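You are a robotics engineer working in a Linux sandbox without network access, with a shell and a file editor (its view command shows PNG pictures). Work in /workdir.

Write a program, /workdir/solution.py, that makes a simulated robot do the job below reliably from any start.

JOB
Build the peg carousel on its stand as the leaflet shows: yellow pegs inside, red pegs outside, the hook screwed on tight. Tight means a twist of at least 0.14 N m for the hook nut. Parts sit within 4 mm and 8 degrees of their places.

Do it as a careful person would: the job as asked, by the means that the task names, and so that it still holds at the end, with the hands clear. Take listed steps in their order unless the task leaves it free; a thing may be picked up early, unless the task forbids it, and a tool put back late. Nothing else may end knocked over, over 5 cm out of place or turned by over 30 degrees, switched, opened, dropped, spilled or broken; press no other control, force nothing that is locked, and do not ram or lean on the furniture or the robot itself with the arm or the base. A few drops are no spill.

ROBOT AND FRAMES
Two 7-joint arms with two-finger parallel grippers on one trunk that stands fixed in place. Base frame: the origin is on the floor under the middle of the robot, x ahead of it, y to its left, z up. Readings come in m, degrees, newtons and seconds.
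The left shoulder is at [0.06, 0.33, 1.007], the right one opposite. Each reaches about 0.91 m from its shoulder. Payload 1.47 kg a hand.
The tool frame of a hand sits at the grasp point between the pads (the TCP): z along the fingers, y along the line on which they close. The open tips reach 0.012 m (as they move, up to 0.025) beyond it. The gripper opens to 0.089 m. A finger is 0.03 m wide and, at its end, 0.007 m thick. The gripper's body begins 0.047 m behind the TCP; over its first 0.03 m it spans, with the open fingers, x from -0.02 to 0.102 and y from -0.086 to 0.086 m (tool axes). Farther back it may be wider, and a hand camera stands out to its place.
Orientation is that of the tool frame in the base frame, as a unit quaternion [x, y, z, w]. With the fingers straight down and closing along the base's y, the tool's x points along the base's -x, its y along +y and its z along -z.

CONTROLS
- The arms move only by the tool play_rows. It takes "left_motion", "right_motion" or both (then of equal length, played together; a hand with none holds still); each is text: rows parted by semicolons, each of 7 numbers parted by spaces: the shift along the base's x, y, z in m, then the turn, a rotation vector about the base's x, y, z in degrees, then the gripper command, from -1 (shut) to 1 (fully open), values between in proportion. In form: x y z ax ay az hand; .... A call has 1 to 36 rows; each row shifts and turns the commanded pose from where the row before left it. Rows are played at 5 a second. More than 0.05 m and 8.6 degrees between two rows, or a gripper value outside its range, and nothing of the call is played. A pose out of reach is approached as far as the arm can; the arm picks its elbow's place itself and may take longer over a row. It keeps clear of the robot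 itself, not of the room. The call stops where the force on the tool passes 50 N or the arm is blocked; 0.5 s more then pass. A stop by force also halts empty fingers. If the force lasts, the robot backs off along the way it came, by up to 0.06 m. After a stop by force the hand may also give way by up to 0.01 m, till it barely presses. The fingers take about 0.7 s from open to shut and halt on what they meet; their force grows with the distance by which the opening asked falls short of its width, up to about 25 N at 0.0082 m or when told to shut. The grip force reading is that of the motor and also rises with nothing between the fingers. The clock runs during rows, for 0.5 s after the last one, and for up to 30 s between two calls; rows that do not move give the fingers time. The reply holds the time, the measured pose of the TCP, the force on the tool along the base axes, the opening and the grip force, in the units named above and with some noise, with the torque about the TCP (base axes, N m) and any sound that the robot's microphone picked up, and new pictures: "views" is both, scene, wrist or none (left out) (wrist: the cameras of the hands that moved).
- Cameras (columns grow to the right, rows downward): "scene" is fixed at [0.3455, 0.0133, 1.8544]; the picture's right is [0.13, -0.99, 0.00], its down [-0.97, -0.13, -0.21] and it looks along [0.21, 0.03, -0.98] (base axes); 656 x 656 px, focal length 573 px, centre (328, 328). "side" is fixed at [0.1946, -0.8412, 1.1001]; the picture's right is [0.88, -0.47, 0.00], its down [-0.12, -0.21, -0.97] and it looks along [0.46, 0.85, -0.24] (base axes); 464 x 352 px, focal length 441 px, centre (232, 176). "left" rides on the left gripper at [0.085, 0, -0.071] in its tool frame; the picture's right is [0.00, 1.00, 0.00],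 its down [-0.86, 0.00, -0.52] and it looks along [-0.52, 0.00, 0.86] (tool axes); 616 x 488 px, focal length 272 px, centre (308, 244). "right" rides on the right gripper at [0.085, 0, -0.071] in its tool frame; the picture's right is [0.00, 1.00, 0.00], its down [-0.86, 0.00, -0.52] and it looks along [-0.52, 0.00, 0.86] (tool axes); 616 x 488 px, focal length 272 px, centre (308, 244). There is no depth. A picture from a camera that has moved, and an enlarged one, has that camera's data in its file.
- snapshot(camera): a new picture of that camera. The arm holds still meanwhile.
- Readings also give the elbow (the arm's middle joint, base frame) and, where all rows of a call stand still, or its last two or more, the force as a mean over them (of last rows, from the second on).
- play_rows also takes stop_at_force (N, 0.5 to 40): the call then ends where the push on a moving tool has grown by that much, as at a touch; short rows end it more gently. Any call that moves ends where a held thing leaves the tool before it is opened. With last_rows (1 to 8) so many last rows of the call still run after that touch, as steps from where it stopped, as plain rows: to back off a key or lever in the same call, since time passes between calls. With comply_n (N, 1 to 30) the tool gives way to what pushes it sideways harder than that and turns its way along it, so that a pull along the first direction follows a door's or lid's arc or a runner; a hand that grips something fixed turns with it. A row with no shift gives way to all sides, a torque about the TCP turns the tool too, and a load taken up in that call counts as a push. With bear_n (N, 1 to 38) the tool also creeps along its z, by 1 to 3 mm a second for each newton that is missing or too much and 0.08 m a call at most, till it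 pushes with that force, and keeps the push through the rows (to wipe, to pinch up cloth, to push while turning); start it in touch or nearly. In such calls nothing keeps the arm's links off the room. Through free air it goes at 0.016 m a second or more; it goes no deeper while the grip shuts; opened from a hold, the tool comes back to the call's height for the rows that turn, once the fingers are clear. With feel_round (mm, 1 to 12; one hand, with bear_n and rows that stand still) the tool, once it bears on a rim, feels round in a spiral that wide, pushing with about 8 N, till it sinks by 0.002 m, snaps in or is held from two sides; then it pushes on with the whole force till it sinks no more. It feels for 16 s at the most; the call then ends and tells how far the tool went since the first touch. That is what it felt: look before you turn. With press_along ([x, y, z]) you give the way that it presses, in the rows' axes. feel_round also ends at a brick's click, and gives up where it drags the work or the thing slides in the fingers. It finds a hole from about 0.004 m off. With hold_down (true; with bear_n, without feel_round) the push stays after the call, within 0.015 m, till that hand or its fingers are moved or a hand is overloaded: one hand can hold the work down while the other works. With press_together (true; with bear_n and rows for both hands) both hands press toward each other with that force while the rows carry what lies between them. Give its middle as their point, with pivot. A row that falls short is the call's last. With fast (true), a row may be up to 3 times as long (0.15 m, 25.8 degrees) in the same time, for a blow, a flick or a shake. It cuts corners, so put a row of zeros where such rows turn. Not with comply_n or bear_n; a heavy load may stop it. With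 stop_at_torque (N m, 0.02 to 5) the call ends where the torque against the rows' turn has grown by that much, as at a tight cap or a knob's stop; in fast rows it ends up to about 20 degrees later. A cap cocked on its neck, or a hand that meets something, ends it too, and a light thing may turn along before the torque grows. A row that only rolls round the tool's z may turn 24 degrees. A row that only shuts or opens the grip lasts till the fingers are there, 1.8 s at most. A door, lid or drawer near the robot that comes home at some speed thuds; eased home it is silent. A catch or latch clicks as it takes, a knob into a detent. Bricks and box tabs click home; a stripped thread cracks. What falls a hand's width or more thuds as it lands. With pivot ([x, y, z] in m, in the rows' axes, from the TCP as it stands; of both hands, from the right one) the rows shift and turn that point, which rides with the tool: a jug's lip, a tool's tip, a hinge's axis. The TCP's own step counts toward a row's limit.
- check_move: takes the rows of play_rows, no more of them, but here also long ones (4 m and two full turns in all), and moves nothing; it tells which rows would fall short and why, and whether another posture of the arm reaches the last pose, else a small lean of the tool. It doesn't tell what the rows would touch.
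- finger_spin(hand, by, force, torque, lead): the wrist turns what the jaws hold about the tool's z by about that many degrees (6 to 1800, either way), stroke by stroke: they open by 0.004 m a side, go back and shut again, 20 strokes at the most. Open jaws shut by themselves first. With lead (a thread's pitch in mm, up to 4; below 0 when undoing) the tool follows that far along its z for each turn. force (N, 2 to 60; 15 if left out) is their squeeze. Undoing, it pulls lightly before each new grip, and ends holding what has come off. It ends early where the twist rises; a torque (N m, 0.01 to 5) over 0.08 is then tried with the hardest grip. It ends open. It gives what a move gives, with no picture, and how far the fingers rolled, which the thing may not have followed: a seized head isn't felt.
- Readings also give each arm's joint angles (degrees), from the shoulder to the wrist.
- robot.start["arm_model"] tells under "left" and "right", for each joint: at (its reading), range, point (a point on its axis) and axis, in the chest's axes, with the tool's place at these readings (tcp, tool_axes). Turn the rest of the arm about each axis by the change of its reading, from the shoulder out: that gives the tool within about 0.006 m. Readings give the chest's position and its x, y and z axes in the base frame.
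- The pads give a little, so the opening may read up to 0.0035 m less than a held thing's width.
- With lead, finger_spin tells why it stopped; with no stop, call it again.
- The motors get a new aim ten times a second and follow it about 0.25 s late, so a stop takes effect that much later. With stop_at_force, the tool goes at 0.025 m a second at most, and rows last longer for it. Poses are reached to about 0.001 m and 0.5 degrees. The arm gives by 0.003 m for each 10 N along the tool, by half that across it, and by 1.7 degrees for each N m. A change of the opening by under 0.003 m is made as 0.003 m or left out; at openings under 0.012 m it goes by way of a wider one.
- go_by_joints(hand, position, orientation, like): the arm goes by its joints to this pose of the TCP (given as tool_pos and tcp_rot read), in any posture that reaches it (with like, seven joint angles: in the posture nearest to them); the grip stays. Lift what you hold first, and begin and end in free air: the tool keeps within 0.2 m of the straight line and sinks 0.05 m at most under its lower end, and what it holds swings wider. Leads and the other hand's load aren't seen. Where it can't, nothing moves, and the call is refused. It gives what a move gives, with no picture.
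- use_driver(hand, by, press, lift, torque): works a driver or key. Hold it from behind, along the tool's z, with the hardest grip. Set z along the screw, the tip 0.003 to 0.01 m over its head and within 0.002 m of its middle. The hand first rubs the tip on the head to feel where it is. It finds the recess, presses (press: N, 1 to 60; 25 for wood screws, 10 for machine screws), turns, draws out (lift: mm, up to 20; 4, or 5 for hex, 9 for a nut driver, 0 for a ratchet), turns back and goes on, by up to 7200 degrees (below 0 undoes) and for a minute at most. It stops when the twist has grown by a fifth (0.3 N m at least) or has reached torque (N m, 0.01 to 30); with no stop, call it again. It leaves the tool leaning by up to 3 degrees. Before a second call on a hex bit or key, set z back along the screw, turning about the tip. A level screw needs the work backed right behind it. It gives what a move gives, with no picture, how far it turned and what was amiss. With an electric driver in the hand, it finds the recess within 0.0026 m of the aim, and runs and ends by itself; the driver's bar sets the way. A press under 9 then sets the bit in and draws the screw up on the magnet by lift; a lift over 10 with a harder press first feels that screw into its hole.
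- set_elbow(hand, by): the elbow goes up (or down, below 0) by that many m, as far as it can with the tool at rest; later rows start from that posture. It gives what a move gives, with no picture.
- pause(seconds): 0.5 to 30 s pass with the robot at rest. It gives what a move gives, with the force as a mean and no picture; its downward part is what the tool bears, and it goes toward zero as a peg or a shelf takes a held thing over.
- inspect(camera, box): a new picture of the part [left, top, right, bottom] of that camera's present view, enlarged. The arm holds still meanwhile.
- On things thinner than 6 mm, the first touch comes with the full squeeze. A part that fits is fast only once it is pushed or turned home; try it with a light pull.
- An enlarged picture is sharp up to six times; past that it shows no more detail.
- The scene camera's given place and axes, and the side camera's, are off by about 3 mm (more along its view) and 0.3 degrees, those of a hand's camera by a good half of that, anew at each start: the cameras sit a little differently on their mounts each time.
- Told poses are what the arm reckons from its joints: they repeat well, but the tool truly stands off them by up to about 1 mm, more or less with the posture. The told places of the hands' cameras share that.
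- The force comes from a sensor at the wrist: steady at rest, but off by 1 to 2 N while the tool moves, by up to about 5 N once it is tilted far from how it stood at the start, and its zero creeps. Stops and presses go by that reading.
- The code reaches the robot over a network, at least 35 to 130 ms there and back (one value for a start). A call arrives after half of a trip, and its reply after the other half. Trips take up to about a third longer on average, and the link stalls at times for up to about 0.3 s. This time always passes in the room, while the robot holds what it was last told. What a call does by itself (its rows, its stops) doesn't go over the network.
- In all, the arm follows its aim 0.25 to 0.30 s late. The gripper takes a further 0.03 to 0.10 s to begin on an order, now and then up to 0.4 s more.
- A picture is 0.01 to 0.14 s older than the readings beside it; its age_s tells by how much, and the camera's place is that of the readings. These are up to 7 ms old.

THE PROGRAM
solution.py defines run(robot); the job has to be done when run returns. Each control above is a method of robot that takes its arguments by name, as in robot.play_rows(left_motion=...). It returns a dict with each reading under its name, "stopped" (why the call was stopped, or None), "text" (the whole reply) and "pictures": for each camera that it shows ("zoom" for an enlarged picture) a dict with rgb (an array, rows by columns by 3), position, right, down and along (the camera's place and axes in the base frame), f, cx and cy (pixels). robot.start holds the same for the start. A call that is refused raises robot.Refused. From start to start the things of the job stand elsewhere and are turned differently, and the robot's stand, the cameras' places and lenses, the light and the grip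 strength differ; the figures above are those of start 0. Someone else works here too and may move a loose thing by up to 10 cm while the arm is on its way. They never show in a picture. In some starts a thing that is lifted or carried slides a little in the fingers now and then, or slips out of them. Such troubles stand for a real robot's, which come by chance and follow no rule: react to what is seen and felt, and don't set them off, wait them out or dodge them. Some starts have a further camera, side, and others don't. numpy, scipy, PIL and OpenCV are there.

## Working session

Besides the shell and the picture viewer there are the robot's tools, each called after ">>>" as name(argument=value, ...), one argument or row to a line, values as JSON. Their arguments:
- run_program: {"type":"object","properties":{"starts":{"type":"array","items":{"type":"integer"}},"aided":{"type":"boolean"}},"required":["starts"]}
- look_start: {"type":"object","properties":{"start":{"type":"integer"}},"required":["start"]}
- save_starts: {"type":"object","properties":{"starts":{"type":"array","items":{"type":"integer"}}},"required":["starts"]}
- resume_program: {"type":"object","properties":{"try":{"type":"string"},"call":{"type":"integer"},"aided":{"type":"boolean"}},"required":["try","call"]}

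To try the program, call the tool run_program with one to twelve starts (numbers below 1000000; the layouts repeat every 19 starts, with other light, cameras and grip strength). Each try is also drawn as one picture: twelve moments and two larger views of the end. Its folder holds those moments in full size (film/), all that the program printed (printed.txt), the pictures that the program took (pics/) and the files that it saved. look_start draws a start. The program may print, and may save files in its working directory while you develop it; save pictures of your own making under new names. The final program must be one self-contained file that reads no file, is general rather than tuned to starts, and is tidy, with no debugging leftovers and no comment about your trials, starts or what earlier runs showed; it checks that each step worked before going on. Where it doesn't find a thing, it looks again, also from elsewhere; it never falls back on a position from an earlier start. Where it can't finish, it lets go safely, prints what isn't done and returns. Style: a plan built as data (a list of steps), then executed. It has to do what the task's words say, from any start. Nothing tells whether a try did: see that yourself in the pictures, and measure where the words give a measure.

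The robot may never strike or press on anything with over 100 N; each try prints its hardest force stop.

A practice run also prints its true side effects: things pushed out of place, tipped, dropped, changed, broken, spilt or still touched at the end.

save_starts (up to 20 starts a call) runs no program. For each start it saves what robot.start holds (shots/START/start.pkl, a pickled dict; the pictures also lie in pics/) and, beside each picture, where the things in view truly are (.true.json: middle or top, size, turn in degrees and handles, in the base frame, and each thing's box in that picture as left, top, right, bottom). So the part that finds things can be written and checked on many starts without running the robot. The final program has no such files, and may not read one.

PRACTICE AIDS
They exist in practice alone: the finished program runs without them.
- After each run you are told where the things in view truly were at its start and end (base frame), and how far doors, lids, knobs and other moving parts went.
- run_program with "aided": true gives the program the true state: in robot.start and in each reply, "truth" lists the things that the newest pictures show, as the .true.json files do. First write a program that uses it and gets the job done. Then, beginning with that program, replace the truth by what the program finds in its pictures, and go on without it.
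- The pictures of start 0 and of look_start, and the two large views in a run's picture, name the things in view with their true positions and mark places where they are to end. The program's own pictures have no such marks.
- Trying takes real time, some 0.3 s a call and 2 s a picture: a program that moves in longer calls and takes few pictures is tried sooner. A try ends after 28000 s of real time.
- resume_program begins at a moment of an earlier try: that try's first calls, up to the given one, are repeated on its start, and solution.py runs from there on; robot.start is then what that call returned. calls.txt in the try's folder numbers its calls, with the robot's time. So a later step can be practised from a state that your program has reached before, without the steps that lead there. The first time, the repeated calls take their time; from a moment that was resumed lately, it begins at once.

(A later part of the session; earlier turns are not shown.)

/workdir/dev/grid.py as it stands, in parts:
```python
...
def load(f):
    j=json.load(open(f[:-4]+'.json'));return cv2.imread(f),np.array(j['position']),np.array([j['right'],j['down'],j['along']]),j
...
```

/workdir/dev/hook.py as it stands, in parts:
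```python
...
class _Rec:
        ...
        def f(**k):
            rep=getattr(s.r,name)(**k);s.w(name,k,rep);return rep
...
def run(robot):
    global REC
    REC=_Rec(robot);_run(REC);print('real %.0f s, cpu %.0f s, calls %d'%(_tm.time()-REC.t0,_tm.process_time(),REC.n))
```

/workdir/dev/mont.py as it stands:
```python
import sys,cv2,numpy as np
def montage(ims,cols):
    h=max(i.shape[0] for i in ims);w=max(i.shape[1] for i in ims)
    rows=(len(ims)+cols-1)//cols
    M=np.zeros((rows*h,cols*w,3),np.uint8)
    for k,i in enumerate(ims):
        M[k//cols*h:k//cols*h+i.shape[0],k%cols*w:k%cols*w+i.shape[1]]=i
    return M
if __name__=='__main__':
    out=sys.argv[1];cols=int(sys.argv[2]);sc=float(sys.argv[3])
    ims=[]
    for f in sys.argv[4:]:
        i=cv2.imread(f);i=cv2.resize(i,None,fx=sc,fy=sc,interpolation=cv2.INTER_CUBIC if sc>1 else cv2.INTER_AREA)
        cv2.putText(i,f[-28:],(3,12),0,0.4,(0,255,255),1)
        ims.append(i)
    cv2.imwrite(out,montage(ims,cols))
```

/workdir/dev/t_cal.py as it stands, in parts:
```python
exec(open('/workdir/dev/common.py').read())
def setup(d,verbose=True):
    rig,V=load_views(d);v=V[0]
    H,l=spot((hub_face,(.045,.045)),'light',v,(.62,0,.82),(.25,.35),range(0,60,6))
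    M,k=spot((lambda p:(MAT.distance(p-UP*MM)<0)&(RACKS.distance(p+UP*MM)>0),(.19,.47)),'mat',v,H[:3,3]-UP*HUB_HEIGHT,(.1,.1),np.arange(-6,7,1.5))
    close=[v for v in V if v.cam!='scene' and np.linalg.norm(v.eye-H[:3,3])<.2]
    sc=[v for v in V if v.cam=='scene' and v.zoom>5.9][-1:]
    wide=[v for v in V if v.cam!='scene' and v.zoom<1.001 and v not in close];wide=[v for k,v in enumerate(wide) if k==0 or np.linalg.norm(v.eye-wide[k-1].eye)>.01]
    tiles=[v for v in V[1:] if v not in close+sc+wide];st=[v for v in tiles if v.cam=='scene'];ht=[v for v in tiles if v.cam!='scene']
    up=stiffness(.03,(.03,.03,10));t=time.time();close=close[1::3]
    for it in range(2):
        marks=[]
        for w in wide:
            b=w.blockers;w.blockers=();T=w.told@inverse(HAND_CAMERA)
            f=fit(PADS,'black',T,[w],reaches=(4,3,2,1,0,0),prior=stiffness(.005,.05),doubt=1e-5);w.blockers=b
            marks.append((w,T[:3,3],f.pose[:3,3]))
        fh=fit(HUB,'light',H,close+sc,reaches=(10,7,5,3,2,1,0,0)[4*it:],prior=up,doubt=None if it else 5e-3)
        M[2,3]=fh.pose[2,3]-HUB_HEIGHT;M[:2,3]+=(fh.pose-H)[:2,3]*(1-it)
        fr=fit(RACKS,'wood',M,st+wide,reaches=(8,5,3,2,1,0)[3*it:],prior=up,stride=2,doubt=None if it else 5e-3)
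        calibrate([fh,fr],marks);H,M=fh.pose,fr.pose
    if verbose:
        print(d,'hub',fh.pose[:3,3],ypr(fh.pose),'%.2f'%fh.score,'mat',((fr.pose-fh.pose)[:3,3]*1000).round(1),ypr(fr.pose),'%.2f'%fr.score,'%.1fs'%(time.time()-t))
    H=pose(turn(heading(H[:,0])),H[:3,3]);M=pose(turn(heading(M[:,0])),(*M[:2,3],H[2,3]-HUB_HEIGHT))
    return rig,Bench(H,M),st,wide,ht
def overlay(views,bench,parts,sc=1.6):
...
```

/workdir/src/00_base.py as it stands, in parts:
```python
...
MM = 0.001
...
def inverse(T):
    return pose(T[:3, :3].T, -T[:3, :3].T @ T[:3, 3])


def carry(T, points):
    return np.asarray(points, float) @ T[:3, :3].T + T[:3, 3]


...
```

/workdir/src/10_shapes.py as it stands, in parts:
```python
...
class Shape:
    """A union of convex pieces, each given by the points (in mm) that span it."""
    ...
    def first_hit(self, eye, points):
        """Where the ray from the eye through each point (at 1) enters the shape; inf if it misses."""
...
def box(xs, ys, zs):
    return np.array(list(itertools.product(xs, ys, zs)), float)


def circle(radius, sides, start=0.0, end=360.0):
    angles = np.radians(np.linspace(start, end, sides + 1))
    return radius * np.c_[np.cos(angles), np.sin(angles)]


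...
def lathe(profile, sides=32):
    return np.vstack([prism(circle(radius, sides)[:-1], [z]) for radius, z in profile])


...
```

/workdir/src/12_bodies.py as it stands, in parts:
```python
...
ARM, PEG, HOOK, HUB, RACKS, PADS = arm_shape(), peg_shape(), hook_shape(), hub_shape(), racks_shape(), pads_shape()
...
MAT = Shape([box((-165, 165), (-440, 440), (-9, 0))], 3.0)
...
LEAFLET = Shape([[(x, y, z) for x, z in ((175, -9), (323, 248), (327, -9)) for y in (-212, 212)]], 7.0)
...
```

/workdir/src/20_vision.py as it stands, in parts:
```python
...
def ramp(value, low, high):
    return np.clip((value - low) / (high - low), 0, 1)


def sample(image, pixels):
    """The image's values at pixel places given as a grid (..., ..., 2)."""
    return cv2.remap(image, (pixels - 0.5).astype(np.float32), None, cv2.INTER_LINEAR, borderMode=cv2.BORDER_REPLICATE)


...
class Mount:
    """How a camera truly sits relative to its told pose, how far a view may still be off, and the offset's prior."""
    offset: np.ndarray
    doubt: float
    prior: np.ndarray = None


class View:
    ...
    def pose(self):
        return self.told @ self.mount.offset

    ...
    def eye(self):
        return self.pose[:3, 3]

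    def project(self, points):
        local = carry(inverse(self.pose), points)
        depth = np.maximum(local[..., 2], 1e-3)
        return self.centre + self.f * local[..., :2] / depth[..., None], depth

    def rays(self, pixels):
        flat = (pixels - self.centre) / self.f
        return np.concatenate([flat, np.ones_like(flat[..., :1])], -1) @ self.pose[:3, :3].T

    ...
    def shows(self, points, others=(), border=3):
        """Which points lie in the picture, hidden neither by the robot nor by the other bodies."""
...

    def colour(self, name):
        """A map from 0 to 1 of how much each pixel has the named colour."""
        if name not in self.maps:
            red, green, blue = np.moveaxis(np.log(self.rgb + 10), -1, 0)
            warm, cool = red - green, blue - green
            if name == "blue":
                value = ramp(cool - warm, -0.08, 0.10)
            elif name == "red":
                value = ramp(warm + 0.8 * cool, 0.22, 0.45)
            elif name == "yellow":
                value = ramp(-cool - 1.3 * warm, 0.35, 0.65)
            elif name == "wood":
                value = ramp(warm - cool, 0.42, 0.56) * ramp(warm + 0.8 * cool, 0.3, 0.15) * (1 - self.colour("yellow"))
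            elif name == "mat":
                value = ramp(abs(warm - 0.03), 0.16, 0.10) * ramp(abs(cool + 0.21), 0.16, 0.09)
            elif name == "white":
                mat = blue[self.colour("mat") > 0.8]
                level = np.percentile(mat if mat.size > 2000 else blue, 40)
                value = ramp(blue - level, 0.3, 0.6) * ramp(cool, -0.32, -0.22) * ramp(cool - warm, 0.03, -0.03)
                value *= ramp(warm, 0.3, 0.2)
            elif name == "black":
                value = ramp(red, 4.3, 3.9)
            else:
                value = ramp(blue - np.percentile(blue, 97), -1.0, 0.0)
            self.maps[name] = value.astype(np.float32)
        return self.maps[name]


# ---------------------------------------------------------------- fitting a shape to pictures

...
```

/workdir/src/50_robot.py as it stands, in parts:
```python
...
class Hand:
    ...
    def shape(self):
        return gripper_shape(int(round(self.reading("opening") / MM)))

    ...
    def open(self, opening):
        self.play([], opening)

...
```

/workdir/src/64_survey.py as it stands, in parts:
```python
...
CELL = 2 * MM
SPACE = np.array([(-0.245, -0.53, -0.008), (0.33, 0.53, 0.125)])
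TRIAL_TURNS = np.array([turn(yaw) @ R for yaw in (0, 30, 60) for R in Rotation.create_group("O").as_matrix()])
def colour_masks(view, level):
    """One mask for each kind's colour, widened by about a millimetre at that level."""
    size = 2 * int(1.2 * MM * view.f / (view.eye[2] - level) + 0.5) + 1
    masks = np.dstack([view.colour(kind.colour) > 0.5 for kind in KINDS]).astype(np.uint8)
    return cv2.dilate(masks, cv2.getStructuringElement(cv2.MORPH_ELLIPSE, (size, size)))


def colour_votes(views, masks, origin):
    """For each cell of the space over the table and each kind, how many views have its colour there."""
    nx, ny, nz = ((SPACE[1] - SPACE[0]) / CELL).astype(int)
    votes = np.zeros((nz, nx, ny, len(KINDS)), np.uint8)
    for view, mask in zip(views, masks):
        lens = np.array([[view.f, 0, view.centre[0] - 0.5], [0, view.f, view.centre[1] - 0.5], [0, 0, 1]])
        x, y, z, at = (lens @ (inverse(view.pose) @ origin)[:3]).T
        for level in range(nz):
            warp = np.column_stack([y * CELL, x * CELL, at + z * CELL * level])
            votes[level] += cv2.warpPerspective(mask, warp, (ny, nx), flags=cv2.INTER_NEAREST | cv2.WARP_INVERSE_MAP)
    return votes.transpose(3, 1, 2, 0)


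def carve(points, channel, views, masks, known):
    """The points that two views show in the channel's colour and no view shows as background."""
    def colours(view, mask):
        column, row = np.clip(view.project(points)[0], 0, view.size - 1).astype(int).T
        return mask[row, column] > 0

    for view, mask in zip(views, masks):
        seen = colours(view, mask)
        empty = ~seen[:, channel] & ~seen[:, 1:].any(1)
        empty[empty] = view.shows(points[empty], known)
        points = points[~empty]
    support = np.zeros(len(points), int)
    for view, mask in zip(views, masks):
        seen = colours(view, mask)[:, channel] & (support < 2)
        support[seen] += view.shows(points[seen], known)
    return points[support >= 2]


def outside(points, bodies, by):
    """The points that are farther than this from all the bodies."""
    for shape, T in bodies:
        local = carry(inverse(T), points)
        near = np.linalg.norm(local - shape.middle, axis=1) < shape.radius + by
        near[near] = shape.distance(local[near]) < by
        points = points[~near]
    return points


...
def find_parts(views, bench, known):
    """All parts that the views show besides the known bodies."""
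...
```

View /workdir/dev/m0.png

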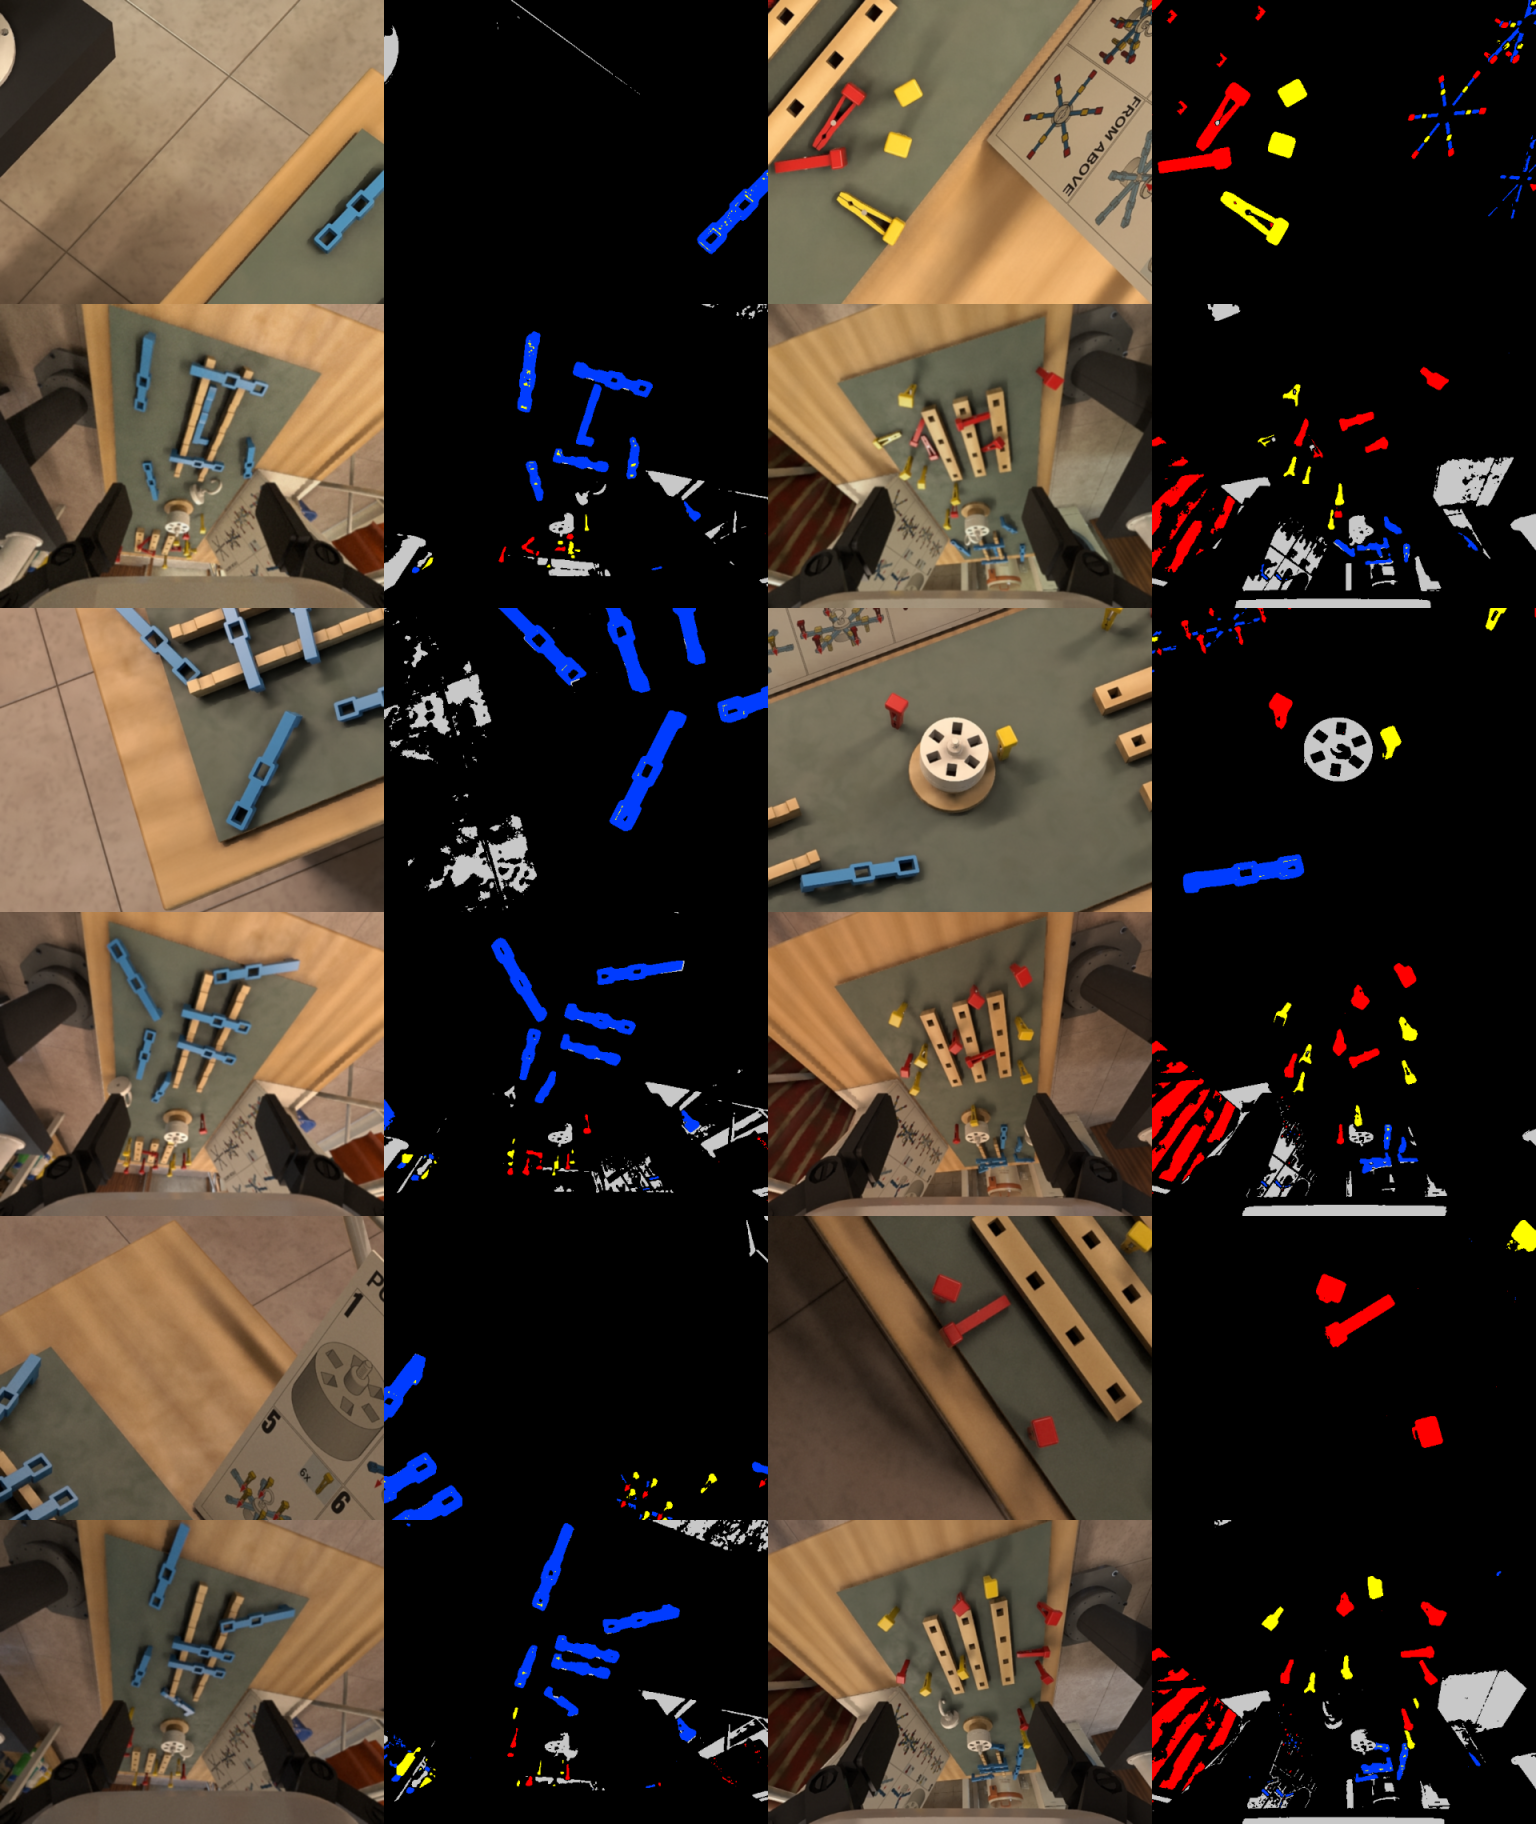

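```bash
cd /workdir && cat > /tmp/a.py <<'E'
__name__='x';exec(open('/workdir/dev/t_cal.py').read())
D={}
TOP=Shape([box((-200,370),(-505,505),(-12,-9))])
WH=Shape([lathe([(33,-33),(33,0)],24)])
for d in ['runs/007_start0']+sorted(glob.glob('runs/008_*')):
    rig,b,st,wide,ht=setup(d,False);parts=find_parts(st+ht,b,[])
    bodies=[('white',WH,b.hub),('x',HUB,b.hub@pose(None,(0,0,-.002))),('wood',RACKS,b.mat),('mat',MAT,b.mat),('x',LEAFLET,b.mat),('wood',TOP,b.mat)]+[(p.kind.colour if p.score>.8 else 'x',*p.body) for p in parts]
    bodies[1]=('x',Shape([lathe([(45,-69),(35,-34)],12),lathe([(9,0),(9,24)],8)]),b.hub)
    for cam,vs in(('scene',st),('left',ht),('right',ht)):
        S={}
        for v in vs:
            if v.cam!=cam: continue
            w,h=v.size;pix=np.dstack(np.meshgrid(np.arange(1,w,3)+.5,np.arange(1,h,3)+.5));P=v.eye+v.rays(pix.reshape(-1,2))
            B=bodies+[('x',*k) for k in v.blockers]
            Z=np.array([s.first_hit(carry(inverse(T),v.eye),carry(inverse(T),P)) for _,s,T in B]+[np.full(len(P),5.)])
            names=np.array([n for n,_,_ in B]+['far'])[Z.argmin(0)].reshape(pix.shape[:2]);near=(Z.min(0)/v.f<1e-3).reshape(pix.shape[:2])
            rgb=v.rgb[1::3,1::3]
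            for n in set(names.flat)-{'x','far'}:
                m=cv2.erode(((names==n)&near).astype('u1'),np.ones((3,3)))>0;S.setdefault(n,[]).append(rgb[m])
        D[d,cam]={n:np.vstack(a) for n,a in S.items()}
pickle.dump(D,open('dev/col.pkl','wb'))
E
python /tmp/a.py; cat > /tmp/b.py <<'E'
exec(open('/workdir/dev/common.py').read())
D=pickle.load(open('dev/col.pkl','rb'))
col=dict(mat=(0,200,0),wood=(0,110,220),white=(255,255,255),blue=(255,100,0),yellow=(0,255,255),red=(0,0,255))
ims=[np.zeros((900,900,3),'u1') for _ in range(2)]
for k,S in D.items():
    ref=np.median(S['mat'],0);print(k[0][-7:],k[1],ref.round(),end=';')
    for n in col:
        if n not in S or not len(S[n]): continue
        a=S[n][np.random.randint(0,len(S[n]),1500)];L=np.log(a/ref*80+6)
        w,c=L[:,0]-L[:,1],L[:,2]-L[:,1];l=L[:,1]-np.log(86)
        for x,y in zip(w,c): cv2.circle(ims[0],(int(400+x*400),int(300-y*400)),0,col[n],-1)
        for x,y in zip(w,l): cv2.circle(ims[1],(int(400+x*400),int(400-y*250)),0,col[n],-1)
for im,cy,s in zip(ims,(300,400),(400,250)):
    for t in np.arange(-2,2.01,.2):
        cv2.line(im,(int(400+t*400),0),(int(400+t*400),900),(60,60,60));cv2.putText(im,'%.1f'%t,(int(400+t*400),12),0,.4,(200,200,200))
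        cv2.line(im,(0,int(cy-t*s)),(900,int(cy-t*s)),(60,60,60));cv2.putText(im,'%.1f'%t,(0,int(cy-t*s)),0,.4,(200,200,200))
cv2.imwrite('dev/m0.png',montage(ims,2))
E
python /tmp/b.py
```

```text
_start0 scene [98. 95. 79.];_start0 left [108.  99.  77.];_start0 right [112. 105.  83.];start14 scene [109. 104.  85.];start14 left [116. 111.  90.];start14 right [95. 85. 64.];start16 scene [ 99. 101.  84.];start16 left [103.  97.  75.];start16 right [101.  99.  83.];start17 scene [95. 90. 71.];start17 left [92. 88. 68.];start17 right [97. 93. 74.];_start2 scene [80. 76. 61.];_start2 left [84. 83. 68.];_start2 right [81. 80. 66.];_start6 scene [99. 92. 71.];_start6 left [102.  96.  76.];_start6 right [105.  97.  75.];_start7 scene [115. 112.  88.];_start7 left [111. 108.  85.];_start7 right [100. 101.  80.];
```

View /workdir/dev/m0.png

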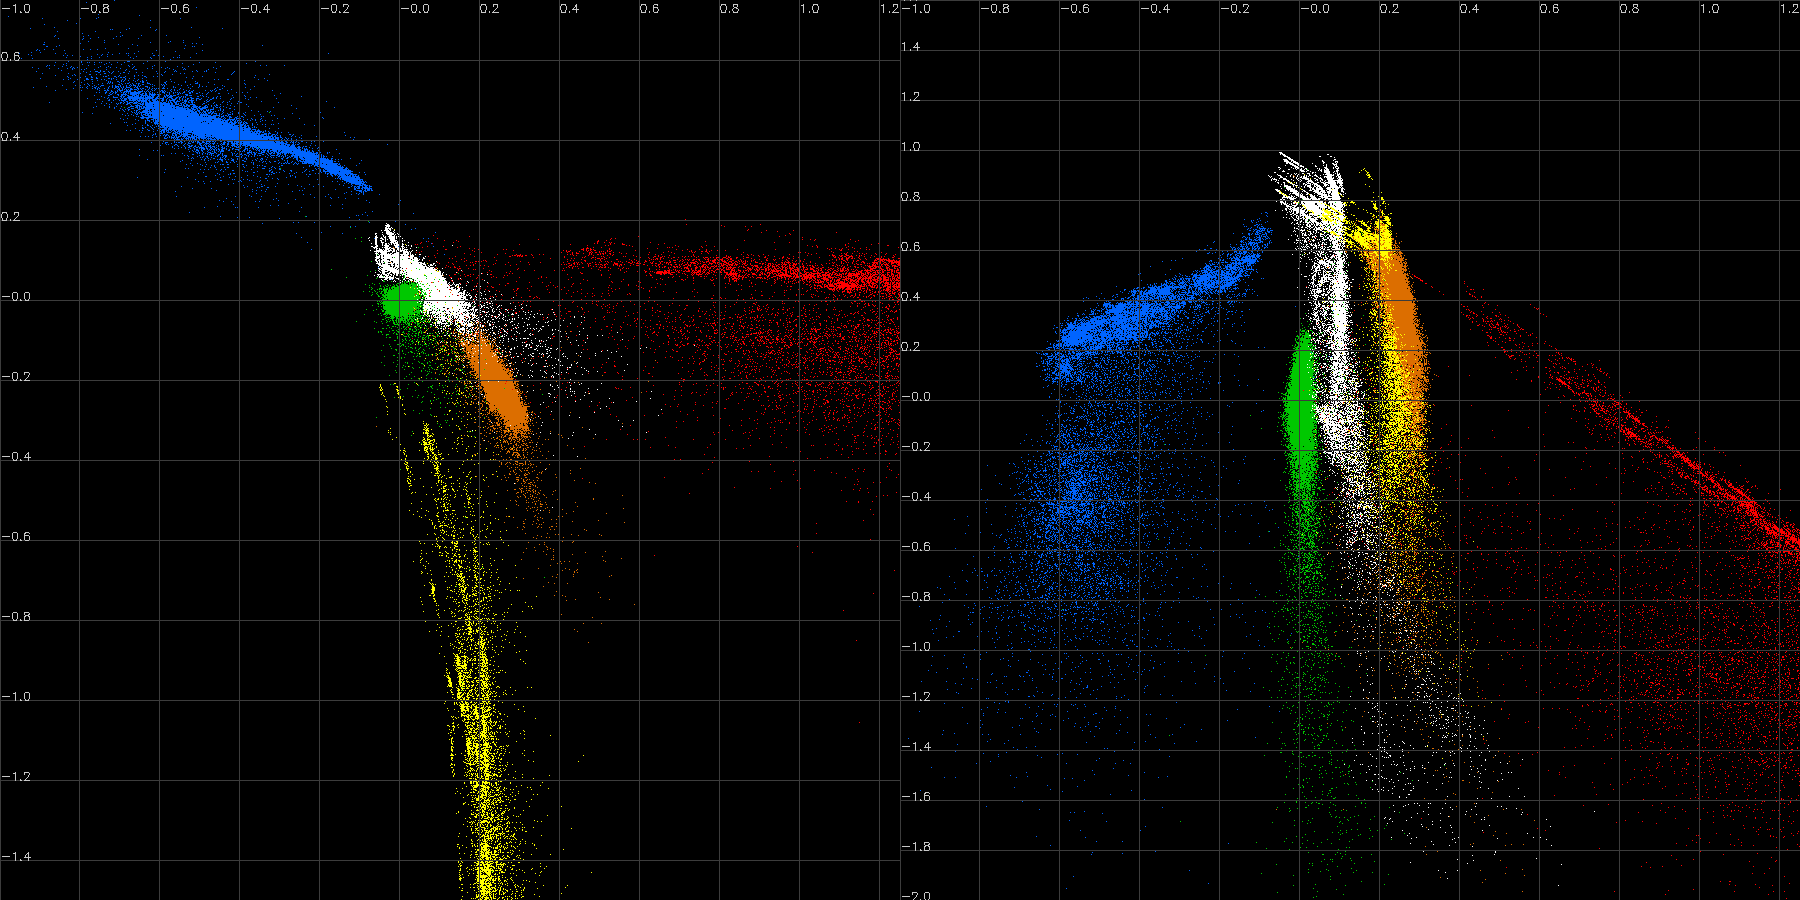

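```bash
cd /workdir && python - <<'E'
s=open('/workdir/src/20_vision.py').read()
a=s.index('    def colour(self');b=s.index('# ---------------------------------------------------------------- fitting a shape')
s=s[:a]+'''    def colour(self, name):
        """A map from 0 to 1 of how much each pixel has the named colour, judged against the mat's."""
        if name not in self.maps:
            red, green, blue = np.moveaxis(np.log(self.rgb / self.mount.grey + 0.075), -1, 0)
            self.maps[name] = COLOURS[name](red - green, blue - green, green).astype(np.float32)
        return self.maps[name]

    def balance(self, points):
        """Takes the mat's colour, as this view has it at these points, for the camera's grey."""
        seen = self.shows(points)
        if seen.sum() > 20:
            self.mount.grey, self.maps = np.median(sample(self.rgb, self.project(points[seen])[0][None])[0], axis=0), {}


'''+s[b:]
s=s.replace('''def sample(image''','''COLOURS = {
    "blue": lambda warm, cool, level: ramp(cool - warm, 0.2, 0.38),
    "red": lambda warm, cool, level: ramp(warm + 0.8 * cool, 0.18, 0.42),
    "yellow": lambda warm, cool, level: ramp(-cool - 1.3 * warm, 0.12, 0.34) * ramp(level, -1.3, -0.9),
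    "wood": lambda warm, cool, level: ramp(warm - cool, 0.18, 0.32) * ramp(abs(warm + 0.8 * cool), 0.3, 0.15),
    "mat": lambda warm, cool, level: ramp(np.hypot(warm, cool), 0.17, 0.1),
    "white": lambda warm, cool, level: (ramp(warm + cool + 0.1 * np.maximum(level, 0), 0.04, 0.1) * ramp(level, -0.9, -0.6)
                                        * ramp(abs(warm - cool), 0.31, 0.21) * ramp(warm + cool, 0.3, 0.22)),
    "glare": lambda warm, cool, level: ramp(level, 0.3, 0.5) * ramp(warm - cool, 0.3, 0.2),
    "light": lambda warm, cool, level: ramp(level + cool - np.percentile(level + cool, 97), -1.0, 0.0),
    "black": lambda warm, cool, level: ramp(level, -0.3, -0.65),
}


def sample(image''',1)
s=s.replace('''    prior: np.ndarray = None
''','''    prior: np.ndarray = None
    grey: np.ndarray = field(default_factory=lambda: np.float32([100, 96, 77]))
''')
open('/workdir/src/20_vision.py','w').write(s)
s=open('/workdir/src/64_survey.py').read()
a=s.index('def carve(');b=s.index('def outside(')
s=s[:a]+'''def carve(points, channel, views, masks, known):
    """The points that two views show in the channel's colour and no close view shows as background."""
    def colours(view, mask):
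        pixels, depth = view.project(points)
        column, row = np.clip(pixels, 0, view.size - 1).astype(int).T
        return mask[row, column] > 0, depth < 2 * MM * view.f

    for view, mask in zip(views, masks):
        seen, close = colours(view, mask)
        empty = close & ~seen[:, channel] & ~seen[:, 1:].any(1)
        empty[empty] = view.shows(points[empty], known)
        points = points[~empty]
    support = np.zeros(len(points), int)
    for view, mask in zip(views, masks):
        seen, close = colours(view, mask)
        seen = seen[:, channel] & close & (support < 2)
        support[seen] += view.shows(points[seen], known)
    return points[support >= 2]


'''+s[b:]
s=s.replace('''    """One mask for each kind's colour, widened by about a millimetre at that level."""
    size = 2 * int(1.2 * MM * view.f / (view.eye[2] - level) + 0.5) + 1
    masks = np.dstack([view.colour(kind.colour) > 0.5 for kind in KINDS]).astype(np.uint8)
''','''    """One mask for each kind's colour and one for glare, widened by about a millimetre at that level."""
    size = 2 * max(1, int(1.2 * MM * view.f / (view.eye[2] - level) + 0.5)) + 1
    masks = np.dstack([view.colour(name) > 0.5 for name in [kind.colour for kind in KINDS] + ["glare"]]).astype(np.uint8)
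''')
s=s.replace('''        x, y, z, at = (lens''','''        mask = mask[..., :len(KINDS)].copy()
        x, y, z, at = (lens''')
s=s.replace("SPACE = np.array([(-0.245, -0.53, -0.008), (0.33, 0.53, 0.125)])","SPACE = np.array([(-0.225, -0.525, -0.008), (0.33, 0.525, 0.125)])")
open('/workdir/src/64_survey.py','w').write(s)
s=open('/workdir/dev/t_cal.py').read()
s=s.replace("    up=stiffness","""    G=carry(M,box(np.linspace(-150,150,16),np.linspace(-420,420,43),[0])*MM)
    for w in (V[0],wide[1],wide[-2]): w.balance(G)
    up=stiffness""")
open('/workdir/dev/t_cal.py','w').write(s)
E
python dev/t_cal.py | grep -v hub; python dev/t_cal.py tiles | grep -v hub
```

```text
   36.8s hook [33, 90] arm [34, 34, 64, 80, 85, 86, 89, 90, 94] yellow peg [34, 39, 82, 85, 87, 87, 93] red peg [86, 88, 92, 96, 98]
   42.8s hook [89] arm [32, 40, 52, 65, 66, 86, 88, 89, 90, 92] yellow peg [74, 76, 86, 86, 89, 91] red peg [37, 86, 86, 86, 89, 92, 95, 95]
   39.3s hook [33, 42, 92] arm [43, 76, 85, 86, 87, 90, 92] yellow peg [75, 77, 81, 84, 92, 95] red peg [46, 82, 83, 89, 93, 95, 96]
   38.5s hook [49] arm [34, 46, 47, 63, 68, 68, 69, 74, 74, 76] yellow peg [36, 88, 89, 90, 94, 95, 96] red peg [33, 38, 40, 89, 91, 92, 94, 94, 95]
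   41.2s hook [33, 36, 74] arm [37, 59, 73, 78, 79, 81, 84, 85, 85, 87, 90, 92] yellow peg [83, 83, 85, 85, 87, 92] red peg [44, 57, 92, 92, 94, 94, 95, 98]
   40.6s hook [89] arm [44, 64, 89, 91, 91, 92, 92, 93, 94] yellow peg [53, 71, 84, 87, 88, 95, 96] red peg [38, 89, 93, 94, 95, 96, 97]
   43.3s hook [30, 30, 73] arm [38, 47, 52, 55, 63, 67, 80, 82, 85, 85, 87, 90] yellow peg [63, 79, 80, 82, 85, 87] red peg [46, 71, 73, 87, 88, 90, 95]
Still running in the background as job /tmp/bash_jobs.1000/395f8dbc83af (pid 2292).
```

```bash
cd /workdir && cat /tmp/bash_jobs.1000/395f8dbc83af/stdout | tail -8; cat /tmp/bash_jobs.1000/395f8dbc83af/rc 2>/dev/null; kill -- -$(cat /tmp/bash_jobs.1000/395f8dbc83af/pid) 2>/dev/null; cat > /tmp/a.py <<'E'
__name__='x';exec(open('/workdir/dev/t_cal.py').read())
import cProfile,pstats
rig,b,st,wide,ht=setup('runs/008_start17',False)
_id=identify;ims=[]
def identify(kind,lump,views,bench,known):
    t=time.time();f=_id(kind,lump,views,bench,known);q=carry(inverse(bench.mat),lump)*1000
    print(kind.name,len(lump),q.min(0).round(),q.max(0).round(),f and round(f.score,2),'%.1f'%(time.time()-t));return f
cProfile.run('parts=find_parts(st+wide,b,[])','/tmp/p');pstats.Stats('/tmp/p').sort_stats('cumtime').print_stats(14)
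cv2.imwrite('dev/m0.png',overlay(st,b,parts))
E
timeout 300 python /tmp/a.py | cut -c1-130 | grep -v '^$' | tail -90
```

```text
   43.3s hook [30, 30, 73] arm [38, 47, 52, 55, 63, 67, 80, 82, 85, 85, 87, 90] yellow peg [63, 79, 80, 82, 85, 87] red peg [46, 71, 73, 87, 88, 90, 95]
   42.1s hook [70] arm [87, 87, 91, 91, 93, 96] yellow peg [83, 85, 88, 88, 89, 89] red peg [89, 91, 91, 94, 94, 98]
   41.3s hook [77] arm [70, 86, 91, 92, 92, 96] yellow peg [82, 89, 89, 93, 95, 97] red peg [90, 91, 91, 92, 93, 97]
   39.5s hook [82] arm [79, 87, 91, 92, 94, 94] yellow peg [78, 82, 89, 89, 92, 94] red peg [83, 84, 84, 88, 91, 96]
   43.1s hook [] arm [52, 66, 68, 73, 76, 81] yellow peg [91, 94, 94, 96, 97, 98] red peg [89, 91, 93, 93, 94, 97]
   45.4s hook [71] arm [51, 69, 73, 73, 80, 83, 87, 92] yellow peg [87, 91, 93, 93, 94, 95] red peg [31, 32, 42, 90, 96, 97, 97, 97, 98]
   46.5s hook [79] arm [92, 93, 93, 93, 93, 95] yellow peg [59, 79, 89, 95, 95, 96, 96] red peg [94, 95, 96, 96, 97, 98]
   46.8s hook [68] arm [67, 75, 91, 92, 92, 94, 96] yellow peg [76, 84, 84, 88, 89, 94] red peg [51, 69, 84, 88, 89, 91, 93]
0
hook 3492 [-27. 213.   2.] [111. 313.  78.] None 0.3
hook 8565 [-15. -35.  12.] [ 63.  35. 122.] 0.29 1.1
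hook 10668 [-225.  233.   -8.] [-197.  305.  122.] 0.1 0.7
hook 26427 [ 77. 463.  -8.] [319. 523. 122.] 0.05 0.8
hook 45360 [-225.  313.   -8.] [-183.  523.  122.] 0.14 0.8
hook 57090 [-131.  463.   -8.] [ 75. 523. 122.] 0.12 1.1
hook 61514 [193. 213.   2.] [327. 399. 122.] 0.3 1.0
hook 120491 [-225. -355.   -8.] [-179.   19.  122.] 0.08 1.0
hook 313915 [  95. -211.   -4.] [247. 211. 122.] 0.24 1.7
hook 330631 [-225. -525.   -8.] [ 321. -329.  122.] 0.11 1.5
arm 440 [ 303. -395.   26.] [ 327. -371.   62.] None 0.1
arm 5804 [-125.  329.    2.] [-11. 391.  56.] 0.68 0.5
arm 1695 [-121.  331.    2.] [-15. 385.  56.] None 0.1
arm 5911 [-35. 131.   2.] [ 89. 155.  44.] 0.76 0.6
arm 672 [-25. 133.   2.] [ 83. 155.  22.] None 0.0
arm 956 [-35. 133.  18.] [ 81. 149.  44.] None 0.0
arm 6353 [-45. 213.   2.] [ 79. 241.  58.] 0.68 0.7
arm 2348 [-45. 213.   2.] [ 79. 241.  58.] None 0.1
arm 6605 [ 13. 239.   2.] [117. 335.  72.] 0.74 0.8
arm 513 [ 49. 259.   2.] [105. 317.  24.] None 0.0
arm 1500 [ 13. 239.   8.] [113. 333.  72.] 0.47 0.3
arm 283 [ 13. 239.  46.] [ 43. 267.  72.] None 0.0
arm 7464 [ 35. 373.  -8.] [109. 481.  48.] 0.63 0.5
arm 3394 [ 35. 373.  -8.] [103. 481.  48.] 0.34 0.9
arm 2006 [ 45. 373.  -8.] [103. 481.  48.] None 0.1
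arm 8027 [-133.  205.    2.] [-63. 317.  54.] 0.74 0.4
arm 3277 [-129.  211.    2.] [-63. 313.  54.] 0.69 0.7
arm 2816 [-129.  217.    2.] [-63. 313.  54.] 0.46 0.3
arm 427 [-117.  229.   28.] [-75. 299.  54.] None 0.0
arm 931 [-125.  217.    2.] [-63. 309.  22.] None 0.0
yellow peg 132 [ 17. 241.  50.] [ 41. 261.  72.] None 0.0
yellow peg 157 [ 53. 405.  18.] [ 75. 435.  46.] None 0.0
yellow peg 202 [ 75. 377.  10.] [101. 395.  38.] None 0.0
yellow peg 443 [ -93. -477.   -8.] [ -81. -461.   28.] None 0.0
yellow peg 1154 [-35. 133.   2.] [ 71. 151.  42.] 0.12 0.6
yellow peg 1313 [-121.  331.    8.] [-15. 387.  56.] 0.19 0.5
yellow peg 1752 [ -25. -411.    2.] [   1. -381.   66.] 0.89 0.5
yellow peg 1801 [ 107. -315.    2.] [ 135. -289.   72.] 0.88 0.2
yellow peg 2347 [ -99. -447.   -6.] [ -75. -421.   70.] 0.9 0.3
yellow peg 223 [ -95. -433.   10.] [ -79. -421.   50.] None 0.0
yellow peg 2383 [-165.  -67.    2.] [-149.  -41.   74.] 0.94 0.2
yellow peg 276 [-165.  -67.    8.] [-149.  -51.   50.] None 0.0
yellow peg 3105 [-161.   39.    2.] [-137.   65.  122.] 0.95 0.3
yellow peg 217 [-159.   39.    2.] [-137.   49.   50.] None 0.1
yellow peg 354 [-155.   55.    4.] [-141.   65.   50.] None 0.0
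yellow peg 380 [-161.   45.   64.] [-137.   63.  122.] None 0.0
yellow peg 3662 [-163. -311.    2.] [-143. -261.   80.] 0.96 0.4
yellow peg 1578 [-163. -311.    2.] [-143. -261.   80.] 0.36 0.5
yellow peg 496 [-163. -311.    2.] [-143. -261.   80.] None 0.1
red peg 140 [201. -95.  46.] [223. -75.  82.] None 0.0
red peg 211 [ 263. -217.   90.] [ 303. -215.  122.] None 0.0
red peg 337 [ 265. -219.   40.] [ 311. -215.   94.] None 0.1
red peg 546 [ 301. -395.   24.] [ 327. -363.   68.] None 0.1
red peg 1089 [ 281. -289.   76.] [ 317. -265.  122.] 0.26 0.3
red peg 1499 [ 301. -359.   24.] [ 327. -321.   72.] 0.17 0.6
red peg 1979 [  57. -173.    2.] [  81. -149.   72.] 0.91 0.4
red peg 2116 [ 113. -249.    2.] [ 139. -223.   74.] 0.92 0.2
red peg 2203 [  63. -413.    2.] [  91. -389.   74.] 0.95 0.2
red peg 2897 [-125. -319.    2.] [-105. -281.   72.] 0.94 0.2
red peg 628 [-125. -319.    8.] [-107. -281.   58.] None 0.1
red peg 3121 [ -61. -325.    2.] [ -37. -285.   72.] 0.89 0.3
red peg 361 [ -59. -309.    4.] [ -43. -285.   72.] None 0.1
red peg 657 [ -57. -325.    2.] [ -41. -309.   52.] None 0.0
red peg 3210 [-167. -335.    2.] [-143. -283.   88.] 0.94 0.5
red peg 324 [-159. -335.    6.] [-143. -317.   56.] None 0.1
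red peg 812 [-167. -323.   12.] [-143. -283.   88.] 0.4 0.5
red peg 200 [-155. -307.   64.] [-143. -283.   88.] None 0.0
red peg 4213 [ 267. -281.   24.] [ 327. -223.  122.] 0.38 0.7
red peg 2522 [ 281. -281.   44.] [ 327. -229.  122.] 0.16 0.7
red peg 5949 [ 281. -341.   24.] [ 327. -273.  122.] 0.33 0.6
red peg 3859 [ 281. -341.   24.] [ 327. -273.  122.] 0.29 0.7
Fri Jan  1 03:20:48 2027    /tmp/p
         18052732 function calls (18052144 primitive calls) in 46.398 seconds
   Ordered by: cumulative time
   List reduced from 349 to 14 due to restriction <14>
   ncalls  tottime  percall  cumtime  percall filename:lineno(function)
        1    0.000    0.000   46.398   46.398 {built-in method builtins.exec}
        1    0.000    0.000   46.398   46.398 <string>:1(<module>)
        1    0.092    0.092   46.398   46.398 /workdir/src/64_survey.py:122(find_parts)
       98    0.004    0.000   28.957    0.295 /tmp/a.py:5(identify)
       98    0.004    0.000   28.855    0.294 /workdir/src/64_survey.py:114(identify)
     7608    1.633    0.000   18.496    0.002 /workdir/src/20_vision.py:75(shows)
      272    0.154    0.001   16.891    0.062 /workdir/src/20_vision.py:213(fit)
    94974    4.295    0.000   16.763    0.000 /workdir/src/10_shapes.py:23(first_hit)
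     7512    0.252    0.000   15.070    0.002 /workdir/src/20_vision.py:159(measure)
        4    0.586    0.147   13.579    3.395 /workdir/src/64_survey.py:31(carve)
     7512    0.664    0.000   12.865    0.002 /workdir/src/20_vision.py:111(visible_edges)
       98    7.413    0.076   11.957    0.122 /workdir/src/64_survey.py:73(guesses)
    81418    5.208    0.000    5.208    0.000 {method 'reduceat' of 'numpy.ufunc' objects}
```

```bash
cd /workdir && cat > /tmp/a.py <<'E'
__name__='x';exec(open('/workdir/dev/t_cal.py').read())
rig,b,st,wide,ht=setup('runs/008_start17',False)
out=[]
for v in (wide[0],wide[1],wide[2],wide[3],st[1],ht[0]):
    im=v.rgb[...,::-1].astype('u1')[:488,:616]
    m=np.zeros(v.rgb.shape,'f4')
    for c,col in(('glare',(100,0,100)),('white',(200,200,200)),('blue',(255,60,0)),('yellow',(0,255,255)),('red',(0,0,255))): m[v.colour(c)>.5]=col
    out+=[im,m.astype('u1')[:488,:616]];print(v.mount.grey)
cv2.imwrite('dev/m1.png',cv2.resize(montage(out,4),None,fx=.75,fy=.75,interpolation=cv2.INTER_AREA))
E
python /tmp/a.py
```

```text
[101.0098  96.2759  75.5349]
[101.0098  96.2759  75.5349]
[101.0098  96.2759  75.5349]
[93.6964 89.1669 69.9671]
[98.8723 93.6606 73.7404]
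[101.0098  96.2759  75.5349]
```

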